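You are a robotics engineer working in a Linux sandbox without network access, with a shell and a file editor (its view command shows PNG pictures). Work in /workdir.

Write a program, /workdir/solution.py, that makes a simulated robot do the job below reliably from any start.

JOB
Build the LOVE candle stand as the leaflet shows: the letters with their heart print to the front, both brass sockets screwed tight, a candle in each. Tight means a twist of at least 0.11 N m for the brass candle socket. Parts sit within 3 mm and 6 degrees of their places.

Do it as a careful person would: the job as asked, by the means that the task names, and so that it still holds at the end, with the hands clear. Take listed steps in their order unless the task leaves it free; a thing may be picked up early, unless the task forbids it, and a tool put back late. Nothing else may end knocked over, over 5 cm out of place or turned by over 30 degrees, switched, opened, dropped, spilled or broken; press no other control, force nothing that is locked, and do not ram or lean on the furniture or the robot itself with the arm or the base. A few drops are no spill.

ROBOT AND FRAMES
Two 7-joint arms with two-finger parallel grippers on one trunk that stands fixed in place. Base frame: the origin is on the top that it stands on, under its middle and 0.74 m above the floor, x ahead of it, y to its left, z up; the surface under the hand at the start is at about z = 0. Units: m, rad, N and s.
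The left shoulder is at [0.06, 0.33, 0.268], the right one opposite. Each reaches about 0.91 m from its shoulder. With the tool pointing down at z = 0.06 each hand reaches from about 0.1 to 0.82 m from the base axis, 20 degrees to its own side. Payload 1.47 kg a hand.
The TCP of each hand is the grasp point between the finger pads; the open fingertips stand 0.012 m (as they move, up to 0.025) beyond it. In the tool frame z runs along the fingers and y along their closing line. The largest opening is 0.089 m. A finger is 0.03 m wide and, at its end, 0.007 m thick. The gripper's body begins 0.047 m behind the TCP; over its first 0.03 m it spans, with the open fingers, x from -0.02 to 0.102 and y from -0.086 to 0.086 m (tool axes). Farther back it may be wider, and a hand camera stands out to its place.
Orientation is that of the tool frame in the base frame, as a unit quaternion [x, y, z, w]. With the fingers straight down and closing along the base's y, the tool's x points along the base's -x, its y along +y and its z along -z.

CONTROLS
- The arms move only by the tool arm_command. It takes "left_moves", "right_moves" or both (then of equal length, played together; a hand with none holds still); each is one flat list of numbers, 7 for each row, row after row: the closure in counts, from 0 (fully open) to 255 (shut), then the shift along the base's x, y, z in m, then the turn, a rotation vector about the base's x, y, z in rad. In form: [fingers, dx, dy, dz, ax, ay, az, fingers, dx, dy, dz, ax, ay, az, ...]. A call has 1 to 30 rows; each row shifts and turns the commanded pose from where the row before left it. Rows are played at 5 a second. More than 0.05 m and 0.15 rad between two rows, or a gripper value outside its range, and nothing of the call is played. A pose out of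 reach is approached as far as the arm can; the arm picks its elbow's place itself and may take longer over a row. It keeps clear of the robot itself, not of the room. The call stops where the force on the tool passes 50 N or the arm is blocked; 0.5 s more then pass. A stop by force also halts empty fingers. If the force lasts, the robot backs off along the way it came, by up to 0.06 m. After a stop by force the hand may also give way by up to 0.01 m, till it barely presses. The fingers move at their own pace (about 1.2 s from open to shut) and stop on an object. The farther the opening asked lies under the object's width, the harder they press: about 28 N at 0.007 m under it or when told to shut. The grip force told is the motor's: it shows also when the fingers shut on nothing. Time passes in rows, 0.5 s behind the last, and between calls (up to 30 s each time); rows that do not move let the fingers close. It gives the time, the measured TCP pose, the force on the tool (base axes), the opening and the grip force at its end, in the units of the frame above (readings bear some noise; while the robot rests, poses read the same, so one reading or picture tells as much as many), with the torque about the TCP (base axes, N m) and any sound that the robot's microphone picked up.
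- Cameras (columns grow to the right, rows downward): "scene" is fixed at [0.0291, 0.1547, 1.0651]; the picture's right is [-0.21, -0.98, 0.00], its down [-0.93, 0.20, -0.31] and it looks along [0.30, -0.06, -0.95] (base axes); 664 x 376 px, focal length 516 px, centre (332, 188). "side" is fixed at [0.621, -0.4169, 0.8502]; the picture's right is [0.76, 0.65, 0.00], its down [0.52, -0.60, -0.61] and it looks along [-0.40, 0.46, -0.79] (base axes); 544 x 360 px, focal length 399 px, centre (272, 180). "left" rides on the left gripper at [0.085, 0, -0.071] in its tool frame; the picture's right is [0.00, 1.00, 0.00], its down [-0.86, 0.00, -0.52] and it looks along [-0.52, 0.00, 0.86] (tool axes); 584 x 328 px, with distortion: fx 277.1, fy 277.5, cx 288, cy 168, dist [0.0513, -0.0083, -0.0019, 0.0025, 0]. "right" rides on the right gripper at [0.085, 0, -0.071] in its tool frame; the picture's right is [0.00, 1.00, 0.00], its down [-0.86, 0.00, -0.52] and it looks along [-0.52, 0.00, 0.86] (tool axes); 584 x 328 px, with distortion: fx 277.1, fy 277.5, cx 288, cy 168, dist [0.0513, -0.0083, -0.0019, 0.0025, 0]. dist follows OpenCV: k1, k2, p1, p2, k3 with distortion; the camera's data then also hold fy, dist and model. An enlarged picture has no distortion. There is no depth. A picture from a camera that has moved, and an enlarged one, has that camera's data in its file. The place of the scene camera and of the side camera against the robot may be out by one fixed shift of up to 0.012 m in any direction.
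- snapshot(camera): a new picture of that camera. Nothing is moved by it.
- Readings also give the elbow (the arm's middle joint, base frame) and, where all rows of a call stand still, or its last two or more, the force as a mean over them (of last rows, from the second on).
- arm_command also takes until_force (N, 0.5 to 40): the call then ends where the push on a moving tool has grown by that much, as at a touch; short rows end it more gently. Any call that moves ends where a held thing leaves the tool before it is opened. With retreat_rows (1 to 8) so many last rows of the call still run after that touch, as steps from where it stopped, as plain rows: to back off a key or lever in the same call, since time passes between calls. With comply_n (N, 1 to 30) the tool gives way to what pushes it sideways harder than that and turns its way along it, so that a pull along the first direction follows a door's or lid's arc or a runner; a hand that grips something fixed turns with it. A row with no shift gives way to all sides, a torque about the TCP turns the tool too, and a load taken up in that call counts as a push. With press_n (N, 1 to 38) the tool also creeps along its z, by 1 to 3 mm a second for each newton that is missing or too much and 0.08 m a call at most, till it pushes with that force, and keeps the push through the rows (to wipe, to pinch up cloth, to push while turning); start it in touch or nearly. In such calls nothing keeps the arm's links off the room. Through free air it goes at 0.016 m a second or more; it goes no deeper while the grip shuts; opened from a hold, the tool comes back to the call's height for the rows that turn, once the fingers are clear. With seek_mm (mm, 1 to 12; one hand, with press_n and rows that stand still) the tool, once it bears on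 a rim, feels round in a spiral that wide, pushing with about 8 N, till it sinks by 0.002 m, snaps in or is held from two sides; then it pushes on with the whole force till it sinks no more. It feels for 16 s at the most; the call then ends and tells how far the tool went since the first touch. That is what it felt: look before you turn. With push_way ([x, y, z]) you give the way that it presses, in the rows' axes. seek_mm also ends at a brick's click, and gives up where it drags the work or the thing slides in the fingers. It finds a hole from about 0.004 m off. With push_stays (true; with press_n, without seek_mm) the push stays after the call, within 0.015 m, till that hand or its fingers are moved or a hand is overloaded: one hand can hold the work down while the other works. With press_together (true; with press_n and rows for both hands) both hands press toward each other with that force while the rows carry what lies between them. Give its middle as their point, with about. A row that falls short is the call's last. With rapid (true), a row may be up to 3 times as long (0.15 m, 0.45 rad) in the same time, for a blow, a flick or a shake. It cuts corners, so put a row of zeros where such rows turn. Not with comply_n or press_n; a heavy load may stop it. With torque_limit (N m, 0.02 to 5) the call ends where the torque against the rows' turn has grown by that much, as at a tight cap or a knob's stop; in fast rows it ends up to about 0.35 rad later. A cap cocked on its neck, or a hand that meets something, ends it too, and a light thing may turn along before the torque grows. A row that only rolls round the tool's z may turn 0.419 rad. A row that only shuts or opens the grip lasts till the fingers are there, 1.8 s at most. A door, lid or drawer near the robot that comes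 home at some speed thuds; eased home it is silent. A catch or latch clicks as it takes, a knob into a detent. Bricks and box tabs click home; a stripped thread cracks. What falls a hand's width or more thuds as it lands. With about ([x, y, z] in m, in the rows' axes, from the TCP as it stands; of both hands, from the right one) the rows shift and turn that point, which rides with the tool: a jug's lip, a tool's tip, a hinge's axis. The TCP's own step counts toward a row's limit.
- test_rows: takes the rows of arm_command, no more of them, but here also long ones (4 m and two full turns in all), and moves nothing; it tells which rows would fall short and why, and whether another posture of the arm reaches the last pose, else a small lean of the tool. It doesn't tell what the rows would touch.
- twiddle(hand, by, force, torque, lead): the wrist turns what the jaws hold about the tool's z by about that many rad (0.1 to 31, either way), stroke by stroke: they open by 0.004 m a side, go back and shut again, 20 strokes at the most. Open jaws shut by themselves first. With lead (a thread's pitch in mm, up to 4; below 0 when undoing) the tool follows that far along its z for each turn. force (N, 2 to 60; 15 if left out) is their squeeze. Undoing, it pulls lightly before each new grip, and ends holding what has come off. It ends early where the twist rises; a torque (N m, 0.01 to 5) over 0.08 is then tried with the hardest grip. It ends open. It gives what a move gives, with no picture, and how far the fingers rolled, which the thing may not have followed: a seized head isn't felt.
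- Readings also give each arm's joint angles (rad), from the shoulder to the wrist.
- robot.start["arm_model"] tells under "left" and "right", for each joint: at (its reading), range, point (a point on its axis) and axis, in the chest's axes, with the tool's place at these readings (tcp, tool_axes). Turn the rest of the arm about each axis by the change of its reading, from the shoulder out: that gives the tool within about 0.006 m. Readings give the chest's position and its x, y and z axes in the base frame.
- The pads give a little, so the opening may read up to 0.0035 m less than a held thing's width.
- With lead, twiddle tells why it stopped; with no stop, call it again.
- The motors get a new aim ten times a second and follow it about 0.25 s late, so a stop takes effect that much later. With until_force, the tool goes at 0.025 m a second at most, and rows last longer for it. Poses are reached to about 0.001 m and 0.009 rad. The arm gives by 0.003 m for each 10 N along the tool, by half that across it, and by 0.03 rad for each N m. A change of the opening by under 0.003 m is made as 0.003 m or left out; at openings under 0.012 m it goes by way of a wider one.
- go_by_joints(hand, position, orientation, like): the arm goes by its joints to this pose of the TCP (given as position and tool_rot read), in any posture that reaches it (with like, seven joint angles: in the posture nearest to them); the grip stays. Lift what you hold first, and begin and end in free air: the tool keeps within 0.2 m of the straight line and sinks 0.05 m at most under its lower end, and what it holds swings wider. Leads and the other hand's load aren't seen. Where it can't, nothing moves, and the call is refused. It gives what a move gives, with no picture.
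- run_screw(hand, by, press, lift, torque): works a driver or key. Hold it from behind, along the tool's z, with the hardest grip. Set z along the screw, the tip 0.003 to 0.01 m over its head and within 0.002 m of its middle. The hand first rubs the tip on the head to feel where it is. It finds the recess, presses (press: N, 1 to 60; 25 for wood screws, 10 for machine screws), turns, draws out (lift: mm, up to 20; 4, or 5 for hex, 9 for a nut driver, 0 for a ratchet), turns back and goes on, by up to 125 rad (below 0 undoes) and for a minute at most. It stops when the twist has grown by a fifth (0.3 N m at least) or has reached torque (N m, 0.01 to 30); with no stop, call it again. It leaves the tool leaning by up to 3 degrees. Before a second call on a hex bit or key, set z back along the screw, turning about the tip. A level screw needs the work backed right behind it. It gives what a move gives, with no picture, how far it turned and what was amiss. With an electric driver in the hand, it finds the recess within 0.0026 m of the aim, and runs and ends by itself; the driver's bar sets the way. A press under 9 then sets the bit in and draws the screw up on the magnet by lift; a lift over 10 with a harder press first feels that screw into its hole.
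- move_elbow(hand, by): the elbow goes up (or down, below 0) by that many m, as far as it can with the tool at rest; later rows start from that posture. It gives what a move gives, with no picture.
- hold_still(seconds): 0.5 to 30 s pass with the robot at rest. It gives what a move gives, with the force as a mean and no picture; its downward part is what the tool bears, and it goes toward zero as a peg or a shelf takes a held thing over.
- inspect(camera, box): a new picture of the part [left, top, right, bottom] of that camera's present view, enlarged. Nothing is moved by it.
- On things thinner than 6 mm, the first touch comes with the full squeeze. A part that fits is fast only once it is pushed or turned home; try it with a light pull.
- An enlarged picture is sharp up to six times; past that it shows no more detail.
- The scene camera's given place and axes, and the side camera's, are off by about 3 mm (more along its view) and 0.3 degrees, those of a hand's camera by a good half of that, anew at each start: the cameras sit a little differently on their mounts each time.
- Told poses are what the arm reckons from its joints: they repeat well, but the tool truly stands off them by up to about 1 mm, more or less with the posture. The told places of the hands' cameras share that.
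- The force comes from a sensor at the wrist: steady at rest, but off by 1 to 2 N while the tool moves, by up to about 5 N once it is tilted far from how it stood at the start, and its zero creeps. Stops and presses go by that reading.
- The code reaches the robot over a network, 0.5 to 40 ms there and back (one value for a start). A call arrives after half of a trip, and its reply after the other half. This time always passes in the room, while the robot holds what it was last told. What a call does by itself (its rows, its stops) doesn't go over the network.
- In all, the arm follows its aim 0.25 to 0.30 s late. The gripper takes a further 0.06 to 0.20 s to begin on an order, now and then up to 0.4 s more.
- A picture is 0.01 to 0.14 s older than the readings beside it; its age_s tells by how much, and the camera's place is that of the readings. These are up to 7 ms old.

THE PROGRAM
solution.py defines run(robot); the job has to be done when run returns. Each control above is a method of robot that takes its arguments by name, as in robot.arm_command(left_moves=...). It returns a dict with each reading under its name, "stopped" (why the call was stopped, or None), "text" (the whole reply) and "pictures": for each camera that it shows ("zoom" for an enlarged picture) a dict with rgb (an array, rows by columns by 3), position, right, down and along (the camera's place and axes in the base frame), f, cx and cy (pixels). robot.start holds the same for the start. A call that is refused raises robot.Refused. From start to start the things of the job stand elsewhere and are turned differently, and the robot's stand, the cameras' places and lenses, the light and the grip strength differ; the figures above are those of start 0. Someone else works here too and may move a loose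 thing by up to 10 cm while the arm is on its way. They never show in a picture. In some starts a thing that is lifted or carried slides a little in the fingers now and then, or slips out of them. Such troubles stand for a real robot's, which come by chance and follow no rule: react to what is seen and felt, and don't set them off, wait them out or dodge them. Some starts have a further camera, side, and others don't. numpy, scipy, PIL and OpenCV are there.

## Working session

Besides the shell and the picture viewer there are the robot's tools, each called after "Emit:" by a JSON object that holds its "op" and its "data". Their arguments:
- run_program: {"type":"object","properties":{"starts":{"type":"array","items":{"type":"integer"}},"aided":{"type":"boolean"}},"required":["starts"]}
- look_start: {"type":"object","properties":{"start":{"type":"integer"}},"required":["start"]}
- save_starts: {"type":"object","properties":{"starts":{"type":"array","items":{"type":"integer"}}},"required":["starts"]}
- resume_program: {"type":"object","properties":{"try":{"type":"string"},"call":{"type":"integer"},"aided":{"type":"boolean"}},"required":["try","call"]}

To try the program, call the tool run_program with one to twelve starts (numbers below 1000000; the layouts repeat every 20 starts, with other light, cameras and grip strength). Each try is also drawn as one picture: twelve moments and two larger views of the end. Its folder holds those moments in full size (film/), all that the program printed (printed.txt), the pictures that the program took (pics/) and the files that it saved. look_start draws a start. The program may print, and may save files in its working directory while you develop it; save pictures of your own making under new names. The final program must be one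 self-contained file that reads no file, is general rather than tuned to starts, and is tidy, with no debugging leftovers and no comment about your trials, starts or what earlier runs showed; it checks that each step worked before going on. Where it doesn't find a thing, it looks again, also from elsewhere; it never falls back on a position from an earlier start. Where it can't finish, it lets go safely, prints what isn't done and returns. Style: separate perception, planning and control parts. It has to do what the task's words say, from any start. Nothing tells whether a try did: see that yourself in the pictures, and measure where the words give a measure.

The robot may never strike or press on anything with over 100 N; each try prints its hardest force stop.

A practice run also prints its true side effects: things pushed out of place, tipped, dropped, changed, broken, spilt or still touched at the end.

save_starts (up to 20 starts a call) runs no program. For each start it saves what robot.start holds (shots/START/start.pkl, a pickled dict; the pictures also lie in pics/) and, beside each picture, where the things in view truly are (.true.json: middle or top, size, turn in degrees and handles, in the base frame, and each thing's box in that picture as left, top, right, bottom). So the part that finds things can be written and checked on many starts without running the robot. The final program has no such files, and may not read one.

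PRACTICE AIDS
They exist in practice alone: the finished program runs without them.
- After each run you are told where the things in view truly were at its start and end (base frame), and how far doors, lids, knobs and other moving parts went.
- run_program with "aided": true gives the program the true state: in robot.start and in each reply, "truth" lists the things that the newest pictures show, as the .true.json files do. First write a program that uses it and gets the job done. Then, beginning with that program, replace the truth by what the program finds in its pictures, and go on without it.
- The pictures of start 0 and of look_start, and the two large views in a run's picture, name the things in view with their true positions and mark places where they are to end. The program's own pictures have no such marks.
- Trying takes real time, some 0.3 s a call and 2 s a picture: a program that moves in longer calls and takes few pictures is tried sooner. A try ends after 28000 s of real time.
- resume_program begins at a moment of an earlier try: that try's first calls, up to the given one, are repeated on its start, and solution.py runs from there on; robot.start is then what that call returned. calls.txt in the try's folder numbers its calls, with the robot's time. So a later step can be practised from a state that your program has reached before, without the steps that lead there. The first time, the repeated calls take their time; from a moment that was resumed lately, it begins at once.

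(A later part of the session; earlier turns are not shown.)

Emit:
{"op": "run_program", "data": {"starts": [0], "aided": true}}

```text
start 0: the program ran to its end; ended at 9 s after 12 calls; force stops 0; side effects: none; picture: runs/002_start0/film.png
truly, at the start (base frame, m): letter stand middle [0.326, 0.118, 0.017], turned -79.0 degrees; block letter l middle [0.403, 0.401, 0.045], turned -85.0 degrees; block letter o middle [0.294, 0.39, 0.045], turned -85.0 degrees; block letter v middle [0.394, 0.501, 0.045], turned -85.0 degrees; block letter e middle [0.284, 0.491, 0.045], turned -85.0 degrees; battery taper candle middle [0.43, -0.219, 0.063], turned -123.0 degrees; battery taper candle middle [0.381, -0.295, 0.063], turned -123.0 degrees; brass candle socket middle [0.35, -0.168, 0.032], turned -123.0 degrees; brass candle socket middle [0.301, -0.243, 0.032], turned -123.0 degrees; letter board middle [0.344, 0.446, 0.008], turned -85.0 degrees; candle board middle [0.363, -0.23, 0.008], turned -123.0 degrees; leaflet middle [0.618, 0.061, 0.133], turned -92.0 degrees
truly, at the end (base frame, m): letter stand middle [0.326, 0.118, 0.017], turned -79.0 degrees; block letter l middle [0.403, 0.401, 0.045], turned -85.0 degrees; block letter o middle [0.294, 0.39, 0.045], turned -85.0 degrees; block letter v middle [0.394, 0.501, 0.045], turned -85.0 degrees; block letter e middle [0.284, 0.491, 0.045], turned -85.0 degrees; battery taper candle middle [0.43, -0.219, 0.063], turned -123.0 degrees; battery taper candle middle [0.381, -0.295, 0.063], turned -123.0 degrees; brass candle socket middle [0.35, -0.168, 0.032], turned -123.0 degrees; brass candle socket middle [0.301, -0.243, 0.032], turned -123.0 degrees; leaflet middle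 [0.618, 0.061, 0.133], turned -92.0 degrees; letter board middle [0.344, 0.446, 0.008], turned -85.0 degrees; candle board middle [0.363, -0.23, 0.008], turned -123.0 degrees
.0, 0.0, 1.0]] dict_keys([])
dict_keys(['stopped', 'text', '2.69 times; it has an f, cx and cy of its own', 'truth', 'pictures']) 2.69 times; it has an f, cx and cy of its own {'position': array([0.0291, 0.1547, 1.0651]), 'right': array([-0.2114, -0.9774,  0.    ]), 'down': array([-0.9307,  0.2013, -0.3054]), 'along': array([ 0.2985, -0.0646, -0.9522]), 'f': 1387.2, 'cx': 391.1, 'cy': 504.9, 'age_s': 0.038, 'rgb': (376, 664, 3)}
time_s: 9.0
left_position: [0.3009, 0.55, 0.3499]
left_tool_rot: [-0.002, 1.0, 0.0, 0.0]
left_ft_force: [-0.2, 0.4, -0.2]
left_torque: [-0.05, -0.02, -0.01]
left_width: 0.0887
left_gripper_force: 0.1
left_joint angles: [0.983, -1.265, -0.764, 2.066, -0.84, 2.051, -2.913]
left_elbow: [-0.0589, 0.5731, 0.392]
right_position: [0.3599, 0.0601, 0.2708]
right_tool_rot: [0.002, 0.963, 0.0, 0.271]
right_ft_force: [1.9, -1.5, -0.9]
right_torque: [0.19, 0.18, 0.11]
right_width: 0.0887
right_gripper_force: 0.0
right_joint angles: [0.819, -0.133, 0.264, 2.182, -0.579, 0.904, -1.731]
right_elbow: [0.0582, -0.312, 0.5651]
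right joints allow a turn about the tool's z of: [4.887, -1.222]
chest position: [0.0002, -0.0001, 0.2678]
chest axes: [[1.0, 0.0001, 0.0], [-0.0001, 1.0, 0.0], [0.0, 0.0, 1.0]]
{'position': array([0.2512, 0.0606, 0.2864]), 'right': array([ 4.2e-03,  1.0e+00, -2.0e-04]), 'down': array([ 0.4634, -0.0018,  0.8862]), 'along': array([ 0.8862, -0.0038, -0.4634]), 'f': 281.4, 'cx': 290.9, 'cy': 166.9, 'age_s': 0.031, 'rgb': (327, 584, 3)}
{'position': array([0.2512, 0.0606, 0.2865]), 'right': array([ 4.1e-03,  1.0e+00, -1.0e-04]), 'down': array([ 0.4632, -0.0019,  0.8862]), 'along': array([ 0.8862, -0.0036, -0.4632]), 'f': 578.1, 'cx': 95.0, 'cy': 342.9, 'age_s': 0.018, 'rgb': (327, 584, 3)}
{'position': array([0.2513, 0.0605, 0.2865]), 'right': array([0.004, 1.   , 0.   ]), 'down': array([ 0.4631, -0.0019,  0.8863]), 'along': array([ 0.8863, -0.0035, -0.4631]), 'f': 578.5, 'cx': 482.9, 'cy': 343.2, 'age_s': 0.038, 'rgb': (327, 584, 3)}
{'position': array([0.2513, 0.0605, 0.2865]), 'right': array([0.0039, 1.    , 0.    ]), 'down': array([ 0.463 , -0.0019,  0.8863]), 'along': array([ 0.8863, -0.0034, -0.463 ]), 'f': 571.6, 'cx': 97.2, 'cy': 57.5, 'age_s': 0.024, 'rgb': (327, 584, 3)}
{'position': array([0.2515, 0.0605, 0.2866]), 'right': array([3.9e-03, 1.0e+00, 1.0e-04]), 'down': array([ 0.4629, -0.0019,  0.8864]), 'along': array([ 0.8864, -0.0033, -0.4629]), 'f': 571.6, 'cx': 480.6, 'cy': 57.5, 'age_s': 0.021, 'rgb': (327, 584, 3)}
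```

```bash
cd /workdir; ls runs/002_start0 runs/002_start0/pics runs/002_start0/film; cat runs/002_start0/calls.txt | cut -c1-200; head -30 runs/002_start0/printed.txt | cut -c1-600
cat > mont.py <<'EOF'
import sys,cv2,numpy as np
out=sys.argv[1]; cols=int(sys.argv[2]); fs=sys.argv[3:]
ims=[cv2.imread(f) for f in fs]
h=max(i.shape[0] for i in ims); w=max(i.shape[1] for i in ims)
L=[]
for f,i in zip(fs,ims):
    c=np.zeros((h,w,3),np.uint8); c[:i.shape[0],:i.shape[1]]=i
    cv2.putText(c,f.split('/')[-1][:-4],(4,14),0,0.45,(0,255,255),1); L.append(c)
while len(L)%cols: L.append(L[0]*0)
cv2.imwrite(out,np.vstack([np.hstack(L[i:i+cols]) for i in range(0,len(L),cols)]))
EOF
python3 mont.py tmp/a.png 2 $(ls runs/002_start0/pics/*zoom*.png | head -4);python3 mont.py tmp/b.png 2 $(ls runs/002_start0/pics/*zoom*.png | tail -5)
```

```text
runs/002_start0:
calls.txt
film
film.png
pics
printed.txt
solution.py

runs/002_start0/film:
00_0s.png
01_0s.png
02_0s.png
03_6s.png
04_6s.png
05_6s.png
06_6s.png
07_6s.png
08_6s.png
09_9s.png
10_9s.png
11_9s.png

runs/002_start0/pics:
000_left.json
000_left.png
000_right.json
000_right.png
000_scene.json
000_scene.png
000_side.json
000_side.png
004_zoom.json
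004_zoom.png
005_zoom.json
005_zoom.png
006_zoom.json
006_zoom.png
007_zoom.json
007_zoom.png
009_zoom.json
009_zoom.png
010_zoom.json
010_zoom.png
011_zoom.json
011_zoom.png
012_zoom.json
012_zoom.png
013_zoom.json
013_zoom.png
1 2.6 s arm_command
2 5.8 s arm_command
3 5.8 s inspect
4 5.8 s inspect
5 5.9 s inspect
6 5.9 s inspect
7 9.0 s arm_command
8 9.0 s inspect
9 9.1 s inspect
10 9.1 s inspect
11 9.1 s inspect
12 9.1 s inspect
dict_keys(['stopped', 'text', 'time_s', 'left_position', 'left_tool_rot', 'left_ft_force', 'left_torque', 'left_width', 'left_gripper_force', 'left_joint angles', 'left_elbow', 'right_position', 'right_tool_rot', 'right_ft_force', 'right_torque', 'right_width', 'right_gripper_force', 'right_joint angles', 'right_elbow', "left joints allow a turn about the tool's z of", 'chest position', 'chest axes', 'truth', 'pictures']) time_s: 2.6
left_position: [0.301, 0.5499, 0.3498]
left_tool_rot: [-0.002, 1.0, 0.0, 0.0]
left_ft_force: [-0.3, 0.3, -0.1]
left_torque: [-0.05, -0.05, -0.01]
left_width: 0.0887
left_gripper_force: 0.1
left_joint angles: [0.983, -1.265, -0.764, 2.066, -0.84, 2.051, -2.913]
left_elbow: [-0.0589, 0.5731, 0.392]
right_position: [0.3835, -0.0789, 0.3274]
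right_tool_rot: [0.0, 1.0, 0.0, 0.0]
right_ft_force: [-0.1, -0.1, 0.1]
right_torque: [0.02, -0.01, 0.0]
right_width: 0.0887
right_gripper_force: 0.1
right_joint angles: [0.757, -0.236, -0.087, 2.002, -0.021, 1.375, -2.463]
right_elbow: [0.0501, -0.3459, 0.5648]
left joints allow a turn about the tool's z of: [0.524, -6.283]
chest position: [0.0002, -0.0001, 0.2678]
chest axes: [[1.0, 0.0, 0.0], [0.0, 1.0, 0.0], [0.0, 0.0, 1.0]] dict_keys([])
dict_keys(['stopped', 'text', '2.69 times; it has an f, cx and cy of its own', 'truth', 'pictures']) 2.69 times; it has an f, cx and cy of its own {'position': array([0.0291, 0.1547, 1.0651]), 'right': array([-0.2114, -0.9774,  0.    ]), 'down': array([-0.9307,  0.2013, -0.3054]), 'along': array([ 0.2985, -0.0646, -0.9522]), 'f': 1387.2, 'cx': 391.1, 'cy': 504.9, 'age_s': 0.038, 'rgb': (376, 664, 3)}
time_s: 9.0
left_position: [0.3009, 0.55, 0.3499]
left_tool_rot: [-0.002, 1.0, 0.0, 0.0]
left_ft_force: [-0.2, 0.4, -0.2]
left_torque: [-0.05, -0.02, -0.01]
left_width: 0.0887
left_gripper_force: 0.1
left_joint angles: [0.983, -1.265, -0.764, 2.066, -0.84, 2.051, -2.913]
left_elbow: [-0.0589, 0.5731, 0.392]
```

View /workdir/tmp/a.png

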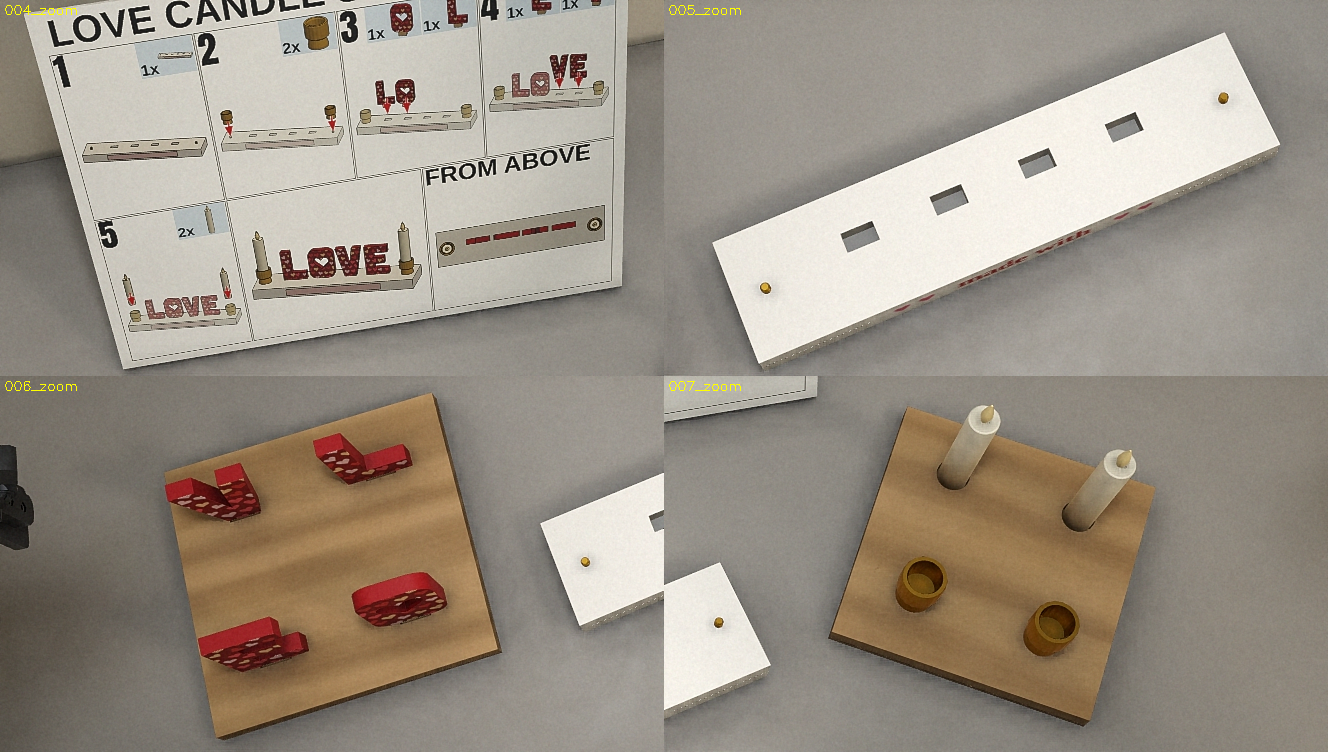

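View /workdir/tmp/b.png

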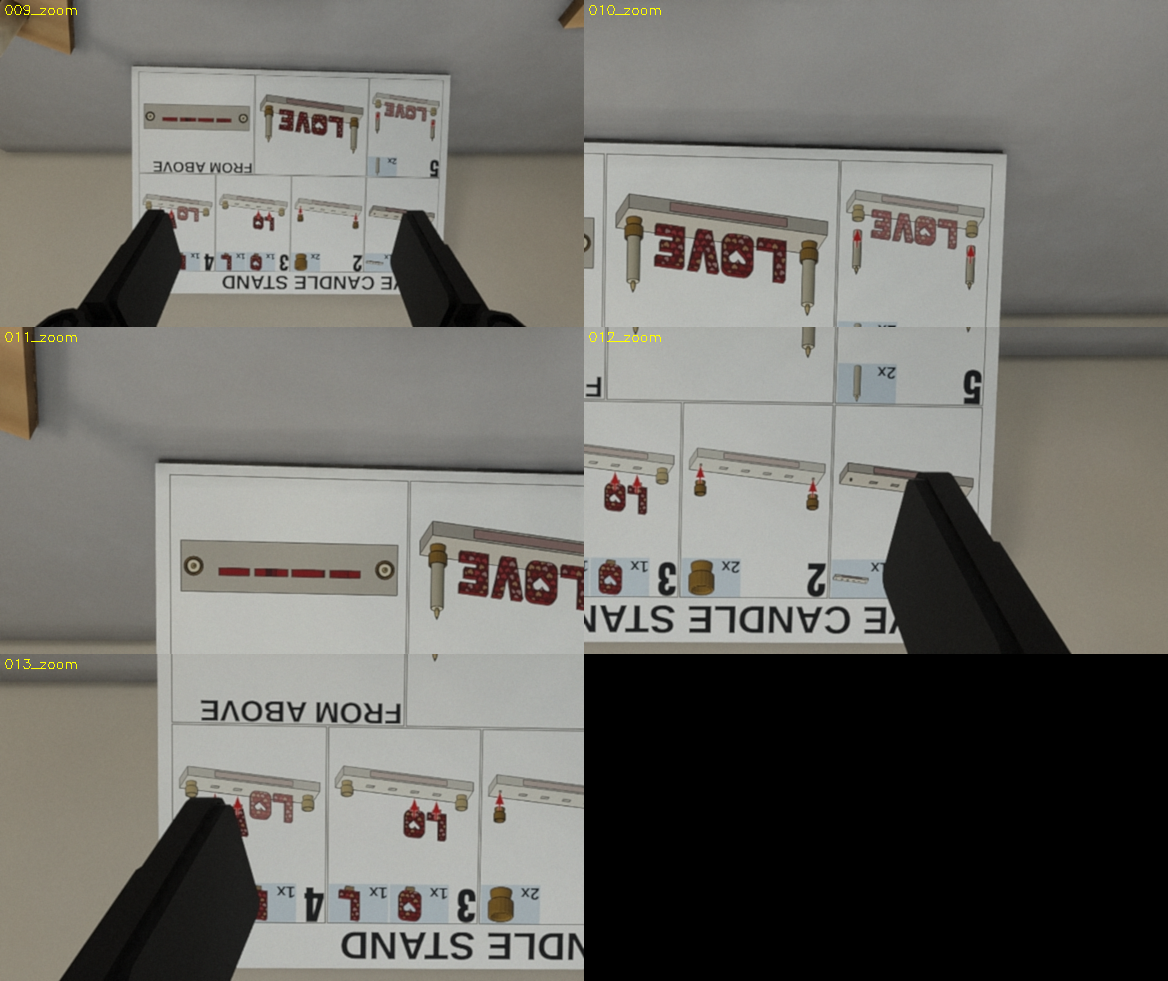

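```bash
cd /workdir; cat > dev.py <<'EOF'
import numpy as np, pickle
from scipy.spatial.transform import Rotation as Rot
DOWN=Rot.from_quat([0,1,0,0])
def yawR(a): return Rot.from_rotvec([0,0,a])*DOWN
class Dev:
    def __init__(s,robot):
        s.r=robot; s.s=robot.start; s.grip={'left':0,'right':0}; s.n=0; s.truth=robot.start.get('truth')
    def pose(s,h): return np.array(s.s[h+'_position']),Rot.from_quat(s.s[h+'_tool_rot'])
    def rows(s,h,pos,R=None,step=0.04,via=None):
        p0,R0=s.pose(h)
        if R is None: R=R0
        d=np.array(pos)-p0; rv=(R*R0.inv()).as_rotvec() if via is None else np.array(via)
        n=int(max(1,np.ceil(np.linalg.norm(d)/step),np.ceil(np.linalg.norm(rv)/0.14)))
        return [float(x) for _ in range(n) for x in [s.grip[h],*(d/n),*(rv/n)]]
    def cmd(s,h,rows,**k):
        s.s=s.r.arm_command(**{h+'_moves':[float(x) for x in rows]},**k)
        if s.s['stopped']: print('STOP',s.s['stopped'])
        return s.s
    def go(s,h,pos,R=None,step=0.04,via=None,**k):
        return s.cmd(h,s.rows(h,pos,R,step,via),**k)
    def fingers(s,h,c,n=2):
        s.grip[h]=c; return s.cmd(h,[c,0,0,0,0,0,0]*n)
    def brief(s,h,tag=''):
        x=s.s; print(tag,'t',x['time_s'],x[h+'_position'],x[h+'_tool_rot'],'F',x[h+'_ft_force'],'T',x[h+'_torque'],'w',x[h+'_width'],x[h+'_gripper_force'],'j7',x[h+'_joint angles'][6],x['stopped'])
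        for l in x['text'].split('\n'):
            if not (l.startswith(('left_','right_','chest','time_s'))): print('    |',l)
    def shot(s,cam,box=None,tag=''):
        r=s.r.snapshot(camera=cam) if box is None else s.r.inspect(camera=cam,box=[int(b) for b in box])
        p=r['pictures'][cam if box is None else 'zoom']
        if 'truth' in r: s.truth=r['truth']
        pickle.dump(dict(pic=p,state={k:v for k,v in s.s.items() if k!='pictures'},truth=r.get('truth'),cam=cam),open(f'shot_{s.n:03d}_{tag}.pkl','wb')); s.n+=1
        return p
    def things(s,name,src=None):
        T=src or s.r.start['truth']
        if isinstance(T,dict): T=T['things']
        return [t for t in T if name in t['name']]
    def zoom_at(s,cam,p,X,half,tag=''):
        d=np.array(X)-p['position']; z=d@p['along']; u=p['cx']+p['f']*(d@p['right'])/z; v=p['cy']+p['f']*(d@p['down'])/z
        hh=half*p['f']/z; H,W=p['rgb'].shape[:2]
        return s.shot(cam,[max(0,u-hh*W/H),max(0,v-hh),min(W,u+hh*W/H),min(H,v+hh)],tag)
EOF
cat > solution.py <<'EOF'
import sys; sys.path.insert(0,'/workdir')
from dev import *
def aim(X,yaw,dist,tilt=0):
    R=yawR(yaw)*Rot.from_rotvec([0,tilt,0])
    along=R.apply([-0.516,0,0.857]); cam=np.array(X)-dist*along
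    return cam-R.apply([0.085,0,-0.071]),R
def run(robot):
    d=Dev(robot)
    print(robot.start['truth'])
    st=d.things('stand')[0]; a=np.radians(st['yaw']); ex=np.array([np.cos(a),np.sin(a),0]); c=np.array(st['centre'])
    d.go('left',[0.3,0.5,0.3],DOWN)
    # socket and candle
    for nm,dist in (('socket',0.19),('taper',0.24)):
        t=d.things(nm)[0]
        p,R=aim(t['centre'],0,dist+0.03,0); print(p)
        p[2]=max(p[2],0.16)
        d.go('right',p,R); d.brief('right')
        P=d.shot('right',tag=nm); d.zoom_at('right',P,t['centre'],0.03 if nm=='socket' else 0.07,nm)
    d.go('right',[0.35,-0.15,0.25],DOWN)
    for u in (0.15,0.054,-0.054,-0.15):
        X=c+u*ex
        p,R=aim(X,a+np.pi/2,0.2); d.go('right',p,R); d.brief('right')
        P=d.shot('right',tag='stand'); d.zoom_at('right',P,X,0.04,'stand')
        if abs(u)>0.1: d.zoom_at('right',P,X+[0,0,0.01],0.012,'stud')
    d.go('right',[0.3,-0.25,0.25],DOWN)
    for nm in 'lvoe':
        t=d.things('letter '+nm)[0]; a=np.radians(t['yaw'])
        p,R=aim(t['centre'],a+np.pi/2,0.25,-0.35); print(p); d.go('left',p,R); d.brief('left')
        P=d.shot('left',tag=nm); d.zoom_at('left',P,t['centre'],0.045,nm)
EOF
```

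```text
(no output)
```

Emit:
{"op": "run_program", "data": {"starts": [0], "aided": true}}

```text
start 0: the program ran to its end; ended at 21 s after 35 calls; force stops 0; side effects: none; picture: runs/003_start0/film.png
truly, at the start (base frame, m): letter stand middle [0.326, 0.118, 0.017], turned -79.0 degrees; block letter l middle [0.403, 0.401, 0.045], turned -85.0 degrees; block letter o middle [0.294, 0.39, 0.045], turned -85.0 degrees; block letter v middle [0.394, 0.501, 0.045], turned -85.0 degrees; block letter e middle [0.284, 0.491, 0.045], turned -85.0 degrees; battery taper candle middle [0.43, -0.219, 0.063], turned -123.0 degrees; battery taper candle middle [0.381, -0.295, 0.063], turned -123.0 degrees; brass candle socket middle [0.35, -0.168, 0.032], turned -123.0 degrees; brass candle socket middle [0.301, -0.243, 0.032], turned -123.0 degrees; letter board middle [0.344, 0.446, 0.008], turned -85.0 degrees; candle board middle [0.363, -0.23, 0.008], turned -123.0 degrees; leaflet middle [0.618, 0.061, 0.133], turned -92.0 degrees
truly, at the end (base frame, m): letter stand middle [0.326, 0.118, 0.017], turned -79.0 degrees; block letter l middle [0.403, 0.401, 0.045], turned -85.0 degrees; block letter o middle [0.294, 0.39, 0.045], turned -85.0 degrees; block letter v middle [0.394, 0.501, 0.045], turned -85.0 degrees; block letter e middle [0.284, 0.491, 0.045], turned -85.0 degrees; battery taper candle middle [0.43, -0.219, 0.063], turned -123.0 degrees; battery taper candle middle [0.381, -0.295, 0.063], turned -123.0 degrees; brass candle socket middle [0.35, -0.168, 0.032], turned -123.0 degrees; brass candle socket middle [0.301, -0.243, 0.032], turned -123.0 degrees; letter board middle [0.344, 0.446, 0.008], turned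 -85.0 degrees; candle board middle [0.363, -0.23, 0.008], turned -123.0 degrees

[ 0.32148 -0.168    0.14954]
 t 3.2 [0.3213, -0.168, 0.1599] [0.0, 1.0, 0.001, 0.0] F [0.0, -0.1, 0.1] T [0.02, 0.02, 0.0] w 0.0887 0.1 j7 -2.52 None
    | right joints allow a turn about the tool's z of: [6.283, -1.396]
[ 0.37568 -0.219    0.22339]
 t 4.4 [0.3757, -0.2188, 0.2237] [0.0, 1.0, 0.001, 0.0] F [0.1, 0.4, -0.2] T [-0.06, 0.0, 0.01] w 0.0887 0.1 j7 -2.688 None
    | right joints allow a turn about the tool's z of: [6.283, -1.396]
 t 7.0 [0.3374, -0.0325, 0.1179] [-0.095, 0.995, -0.001, 0.0] F [0.0, -0.4, 0.2] T [0.06, 0.0, -0.01] w 0.0887 0.1 j7 -2.51 None
    | right joints allow a turn about the tool's z of: [5.585, -0.524]
 t 8.2 [0.3184, 0.0613, 0.1168] [-0.095, 0.995, -0.001, 0.0] F [0.1, -0.3, 0.2] T [0.05, 0.01, 0.01] w 0.0887 0.2 j7 -2.332 None
    | right joints allow a turn about the tool's z of: [5.411, -0.698]
 t 9.4 [0.2976, 0.1674, 0.118] [-0.095, 0.995, -0.001, 0.0] F [0.1, -0.3, 0.0] T [0.06, 0.02, 0.02] w 0.0887 0.0 j7 -2.159 None
    | right joints allow a turn about the tool's z of: [5.76, -1.396]
 t 10.7 [0.2804, 0.2618, 0.1166] [-0.099, 0.995, -0.001, 0.0] F [0.0, -0.3, 0.1] T [0.06, 0.0, 0.0] w 0.0887 0.1 j7 -2.075 None
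    | right joints allow a turn about the tool's z of: [5.585, -1.222]
[0.31289169 0.39311654 0.16447764]
 t 16.5 [0.3135, 0.3932, 0.1659] [-0.039, 0.984, 0.007, 0.172] F [-0.2, 0.2, -0.7] T [-0.04, -0.06, -0.01] w 0.0887 0.0 j7 -2.489 None
    | left joints allow a turn about the tool's z of: [0.524, -6.283]
[0.30389169 0.49311654 0.16447764]
 t 18.5 [0.3045, 0.4927, 0.164] [-0.042, 0.984, 0.007, 0.171] F [-0.5, -0.1, -0.5] T [0.01, -0.1, 0.01] w 0.0887 0.1 j7 -2.826 None
    | left joints allow a turn about the tool's z of: [0.175, -6.283]
[0.20389169 0.38211654 0.16447764]
 t 20.6 [0.2307, 0.4139, 0.1653] [-0.044, 0.984, 0.008, 0.174] F [-0.8, 0.2, -0.5] T [-0.01, -0.11, -0.03] w 0.0887 0.0 j7 -2.955 None
    | left hand out of reach, approached as far as the arm can: row 3 (row 3: joint 2, 4 at its end (1 is at the shoulder); short by 0.004 m and 0.0 rad)
    | left joints allow a turn about the tool's z of: [0.0, 0.0]
[0.19389169 0.48311654 0.16447764]
 t 21.4 [0.2192, 0.4396, 0.1653] [-0.044, 0.985, 0.007, 0.169] F [-0.2, -0.4, -0.8] T [0.06, -0.07, 0.01] w 0.0887 0.2 j7 -3.061 None
    | left hand out of reach, approached as far as the arm can: row 1 (row 1: joint 2, 7 at its end (1 is at the shoulder); short by 0.011 m and 0.0 rad)
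    | left joints allow a turn about the tool's z of: [0.0, -0.349]
```

```bash
cd /workdir; head -1 runs/003_start0/printed.txt | cut -c1-500; P=runs/003_start0/pics; ls $P/*.png | wc -l; python3 mont.py tmp/a.png 3 $(ls $P/*.png | tail -n +5 | head -14);python3 mont.py tmp/b.png 2 $(ls $P/*.png | tail -8)
```

```text
[{'name': 'letter stand', 'centre': [0.326, 0.118, 0.017], 'size': [0.34, 0.08, 0.034], 'yaw': -79.0, 'tilt': 0, 'foot_top_z': [0.0, 0.034]}, {'name': 'block letter l', 'centre': [0.403, 0.401, 0.045], 'size': [0.048, 0.012, 0.083], 'yaw': -85.0, 'tilt': 0, 'foot_top_z': [0.004, 0.087]}, {'name': 'block letter o', 'centre': [0.294, 0.39, 0.045], 'size': [0.051, 0.012, 0.083], 'yaw': -85.0, 'tilt': 1, 'foot_top_z': [0.003, 0.087]}, {'name': 'block letter v', 'centre': [0.394, 0.501, 0.045], 'size
26
```

View /workdir/tmp/a.png

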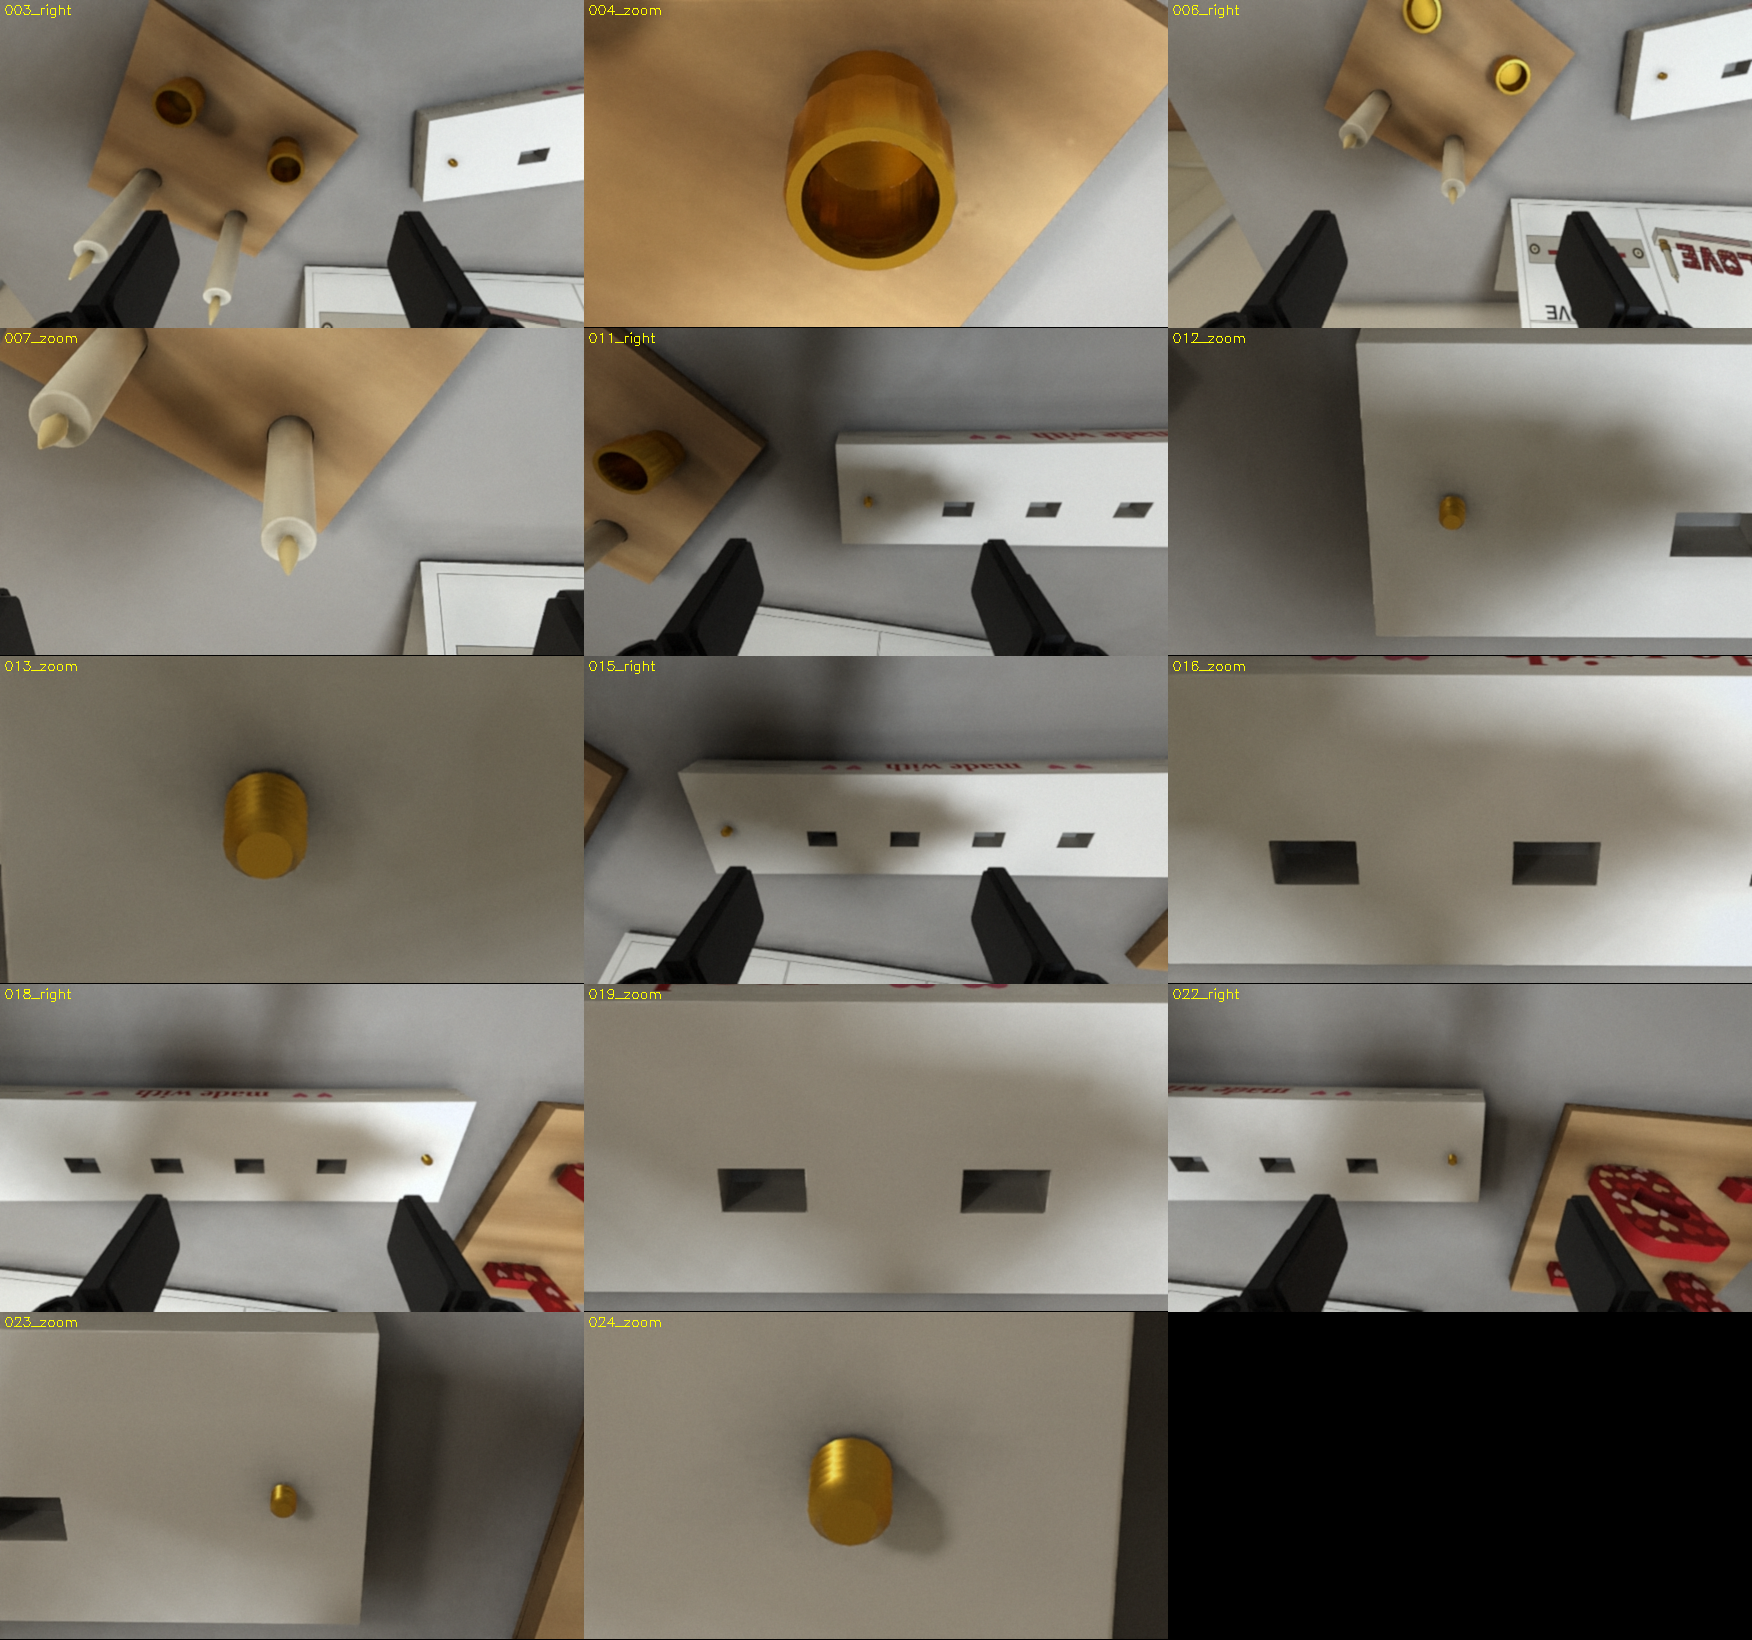

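View /workdir/tmp/b.png

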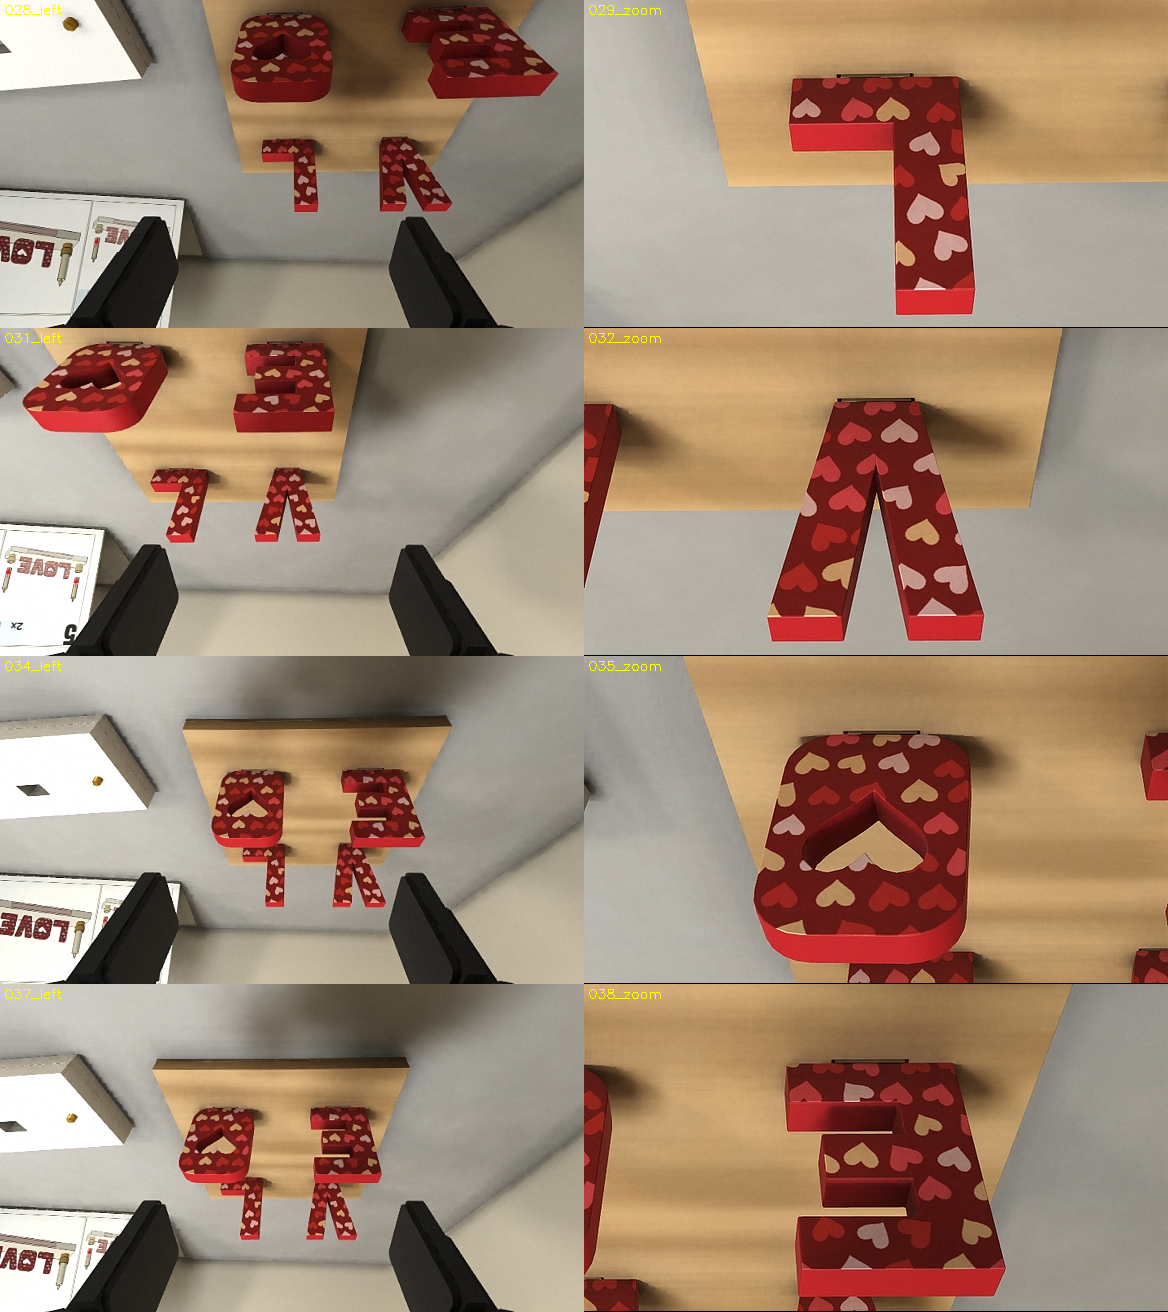

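```bash
cd /workdir; cat > geo.py <<'EOF'
import numpy as np, cv2, pickle, glob
from scipy.spatial.transform import Rotation as Rot
from scipy.optimize import least_squares
class Cam:
    def __init__(s,p):
        s.rgb=p['rgb']; s.c=np.array(p['position'],float); R=np.array([p['right'],p['down'],p['along']],float)
        u,_,v=np.linalg.svd(R); s.R=u@v; s.f=p['f']; s.fy=p.get('fy',p['f']); s.cx=p['cx']-.5; s.cy=p['cy']-.5; s.dist=p.get('dist')
    def proj(s,X):
        q=(np.atleast_2d(X)-s.c)@s.R.T; x=q[:,0]/q[:,2]; y=q[:,1]/q[:,2]
        if s.dist is not None:
            k1,k2,p1,p2,k3=s.dist; r=x*x+y*y; g=1+r*(k1+r*(k2+r*k3))
            x,y=x*g+2*p1*x*y+p2*(r+2*x*x), y*g+p1*(r+2*y*y)+2*p2*x*y
        return np.c_[s.f*x+s.cx,s.fy*y+s.cy]
    def rect(s,o,ex,ey,W,H,res):
        u,v=np.meshgrid(np.arange(W),np.arange(H))
        X=np.array(o)+(u.ravel()[:,None]*res)*np.array(ex)+(v.ravel()[:,None]*res)*np.array(ey)
        p=s.proj(X).astype(np.float32).reshape(H,W,2)
        return cv2.remap(s.rgb,p[...,0],p[...,1],cv2.INTER_CUBIC)
def load(run,tag=''):
    return [pickle.load(open(f,'rb')) for f in sorted(glob.glob(f'/workdir/runs/{run}/**/shot_*{tag}.pkl',recursive=True))]
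def edges(cam,X,T,rng):
    p=cam.proj(X); t=cam.proj(X+1e-4*T)-p; t/=np.linalg.norm(t,axis=1)[:,None]+1e-12; n=np.c_[-t[:,1],t[:,0]]
    k=np.arange(-rng-2,rng+2.01,.5); H,W=cam.rgb.shape[:2]
    q=p[:,None]+k[None,:,None]*n[:,None]
    ok=((q[...,0]>1)&(q[...,0]<W-2)&(q[...,1]>1)&(q[...,1]<H-2)).all(1)
    im=cv2.GaussianBlur(cam.rgb.astype(np.float32),(0,0),1.0)
    pr=sum(cv2.remap(im,(q[...,0]+a*t[:,None,0]).astype(np.float32),(q[...,1]+a*t[:,None,1]).astype(np.float32),cv2.INTER_LINEAR) for a in(-2,0,2))/3
    g=np.linalg.norm(pr[:,4:]-pr[:,:-4],axis=2); kk=k[2:-2]
    i=np.clip(g[:,1:-1].argmax(1)+1,1,g.shape[1]-2); r=np.arange(len(X)); a,b,c=g[r,i-1],g[r,i],g[r,i+1]
    off=kk[i]+.5*np.clip(.5*(a-c)/np.minimum(a-2*b+c,-1e-6),-1,1)
    ok&=(b>4)&(b>=a)&(b>=c)
    return p+off[:,None]*n,n,ok
def fit(model,x0,cams,ranges,sig=None,adj=None):
    x=np.array(x0,float); x0=x.copy()
    for rng in ranges:
        M=[]
        for i,c in enumerate(cams):
            if adj: adj(x,i,c)
            X,T=model(x,c); M.append(edges(c,X,T,rng))
        def res(x):
            o=[]
            for i,(c,(e,n,ok)) in enumerate(zip(cams,M)):
                if adj: adj(x,i,c)
                o.append((((c.proj(model(x,c)[0])-e)*n).sum(1))[ok])
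            if sig is not None: o.append((x-x0)/sig*.3)
            return np.concatenate(o)
        r=least_squares(res,x,loss='cauchy',f_scale=max(.4,rng/6),x_scale='jac'); x=r.x
    print('n',len(r.fun),'med',np.median(abs(r.fun)))
    return x
def seg(a,b,n):
    a=np.array(a,float);b=np.array(b,float); s=(np.arange(n)+.5)/n*.86+.07
    return a+s[:,None]*(b-a),np.tile((b-a)/np.linalg.norm(b-a),(n,1))
def cat(L): return np.vstack([l[0] for l in L]),np.vstack([l[1] for l in L])
def draw(cam,X,scale=1):
    im=cv2.resize(cam.rgb,None,fx=scale,fy=scale,interpolation=cv2.INTER_CUBIC)[:,:,::-1].copy()
    for p in cam.proj(X):
        if abs(p).max()<5000: cv2.circle(im,tuple(np.round(((p+.5)*scale-.5)*16).astype(int)),12,(0,255,0),-1,cv2.LINE_AA,4)
    return im
EOF
cat > m1.py <<'EOF'
from geo import *
S=load('003_start0','stand')
cams=[Cam(s['pic']) for s in S]
for c in cams: c.c0=c.c.copy(); c.R0=c.R.copy()
def rectm(u,v,w,h,n,m):
    P=[(u-w/2,v-h/2,0),(u+w/2,v-h/2,0),(u+w/2,v+h/2,0),(u-w/2,v+h/2,0)]
    return [seg(P[i],P[(i+1)%4],n if i%2==0 else m) for i in range(4)]
def model(x,c):
    L=rectm(0,0,.34,.08,150,30)
    for u in x[4:8]: L+=rectm(u,x[8],x[9],x[10],12,8)
    X,T=cat(L); R=Rot.from_rotvec([0,0,x[3]])
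    return R.apply(X)+x[:3],R.apply(T)
def adj(x,i,c):
    k=11+6*(i//2); c.c=c.c0+x[k:k+3]; c.R=c.R0@Rot.from_rotvec(x[k+3:k+6]).as_matrix().T
x0=[.326,.118,.026,np.radians(-79),-.084,-.026,.028,.084,.008,.0205,.0125]+[0]*24
sig=np.array([1]*11+[.001,.001,.001,.003,.003,.003]*4)
x=fit(model,x0,cams,[14,10,6,3,2],sig,adj); np.set_printoptions(precision=5,suppress=True); print(x[:11],np.degrees(x[3])); print(x[11:].reshape(-1,6))
cv2.imwrite('tmp/a.png',np.vstack([np.hstack([draw(c,model(x,c)[0])[:327] for c in cams[i:i+2]]) for i in (0,2)]))
# stud
R=Rot.from_rotvec([0,0,x[3]])
for s,j,u in zip(load('003_start0','stud'),(0,6),(.15,-.15)):
    c=Cam(s['pic']); c.c0=c.c.copy(); c.R0=c.R.copy(); adj(x,j,c)
    def stud(y,c):
        o=R.apply([y[0],y[1],0])+x[:3]; d=c.c-o; a0=np.arctan2(d[1],d[0])
        a=a0+np.linspace(-1.4,1.4,30); b=np.linspace(0,6.28,40)
        return np.vstack([o+y[2]*np.c_[np.cos(a),np.sin(a),0*a],o+np.c_[y[4]*np.cos(b),y[4]*np.sin(b),0*b+y[3]]]),np.vstack([np.c_[-np.sin(a),np.cos(a),0*a],np.c_[-np.sin(b),np.cos(b),0*b]])
    y=fit(stud,[u,0,.003,.008,.002],[c],[12,8,4,3]); print(y); cv2.imwrite(f'tmp/s{j}.png',draw(c,stud(y,c)[0]))
EOF
python3 m1.py; python3 mont.py tmp/b.png 2 tmp/s0.png tmp/s6.png; python3 - <<'EOF'
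import json,glob
print({json.dumps([(t['name'][-6:],t['foot_top_z']) for t in json.load(open(f))['things'] if 'stand' in t['name'] or 'board' in t['name']]) for f in glob.glob('/workdir/shots/*/pics/000_scene.true.json')})
EOF
```

```text
n 2317 med 0.13863250368916472
[ 0.32642  0.11525  0.02558 -1.38188 -0.08704 -0.02901  0.02897  0.08702
  0.00798  0.02055  0.01252] -79.17582228790147
[[-0.00033  0.00013  0.      -0.00258 -0.00602  0.00046]
 [-0.00023  0.00001 -0.00003 -0.00231 -0.00575  0.00095]
 [ 0.00005 -0.      -0.      -0.00044 -0.00537  0.00036]
 [ 0.00058 -0.00014  0.00003 -0.0008  -0.00377 -0.00058]]
n 68 med 0.11348989152268518
[0.15    0.00055 0.00302 0.00654 0.002  ]
n 61 med 0.14275362081990986
[-0.15     0.00069  0.00301  0.00658  0.002  ]
{'[[" stand", [0.0, 0.034]], [" board", [0.0, 0.015]], [" board", [0.0, 0.015]]]'}
```

View /workdir/tmp/b.png

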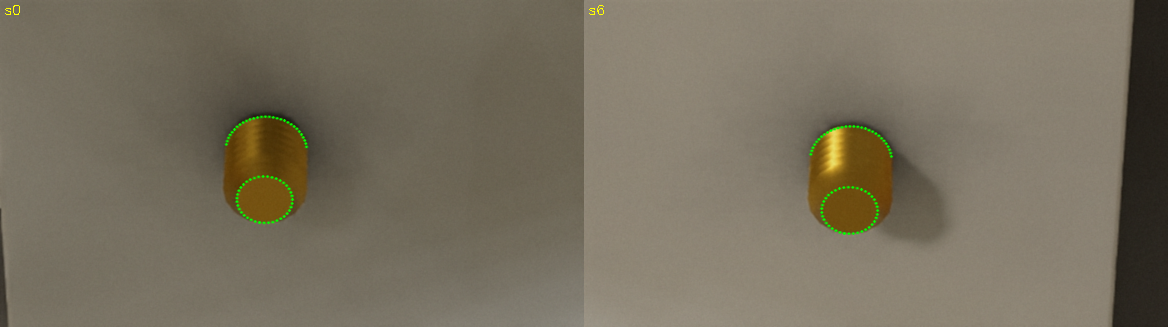

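```bash
cd /workdir; cat > m2.py <<'EOF'
from geo import *
np.set_printoptions(precision=5,suppress=True)
allS=load('003_start0')[-8:]
cams=[Cam(s['pic']) for s in allS]
cen={'l':(.403,.401),'v':(.394,.501),'o':(.294,.39),'e':(.284,.491)}
a=np.radians(-85); ex=np.array([np.cos(a),np.sin(a),0]); ey=np.array([-ex[1],ex[0],0]); ez=np.array([0,0,1.])
out=[]
for k,nm in enumerate('lvoe'):
    c=cams[2*k+1]; o=np.r_[cen[nm],0]-.006*ey
    im=c.rect(o-.03*ex+.095*ez,ex,-ez,360,540,1/6000)[:,:,::-1].copy()
    for u in range(0,360,30): cv2.line(im,(u,0),(u,8),(0,0,0),1)
    for v in range(0,540,30): cv2.line(im,(0,v),(8,v),(0,0,0),1)
    out.append(im)
cv2.imwrite('tmp/a.png',np.hstack(out))
EOF
python3 m2.py
```

```text
(no output)
```

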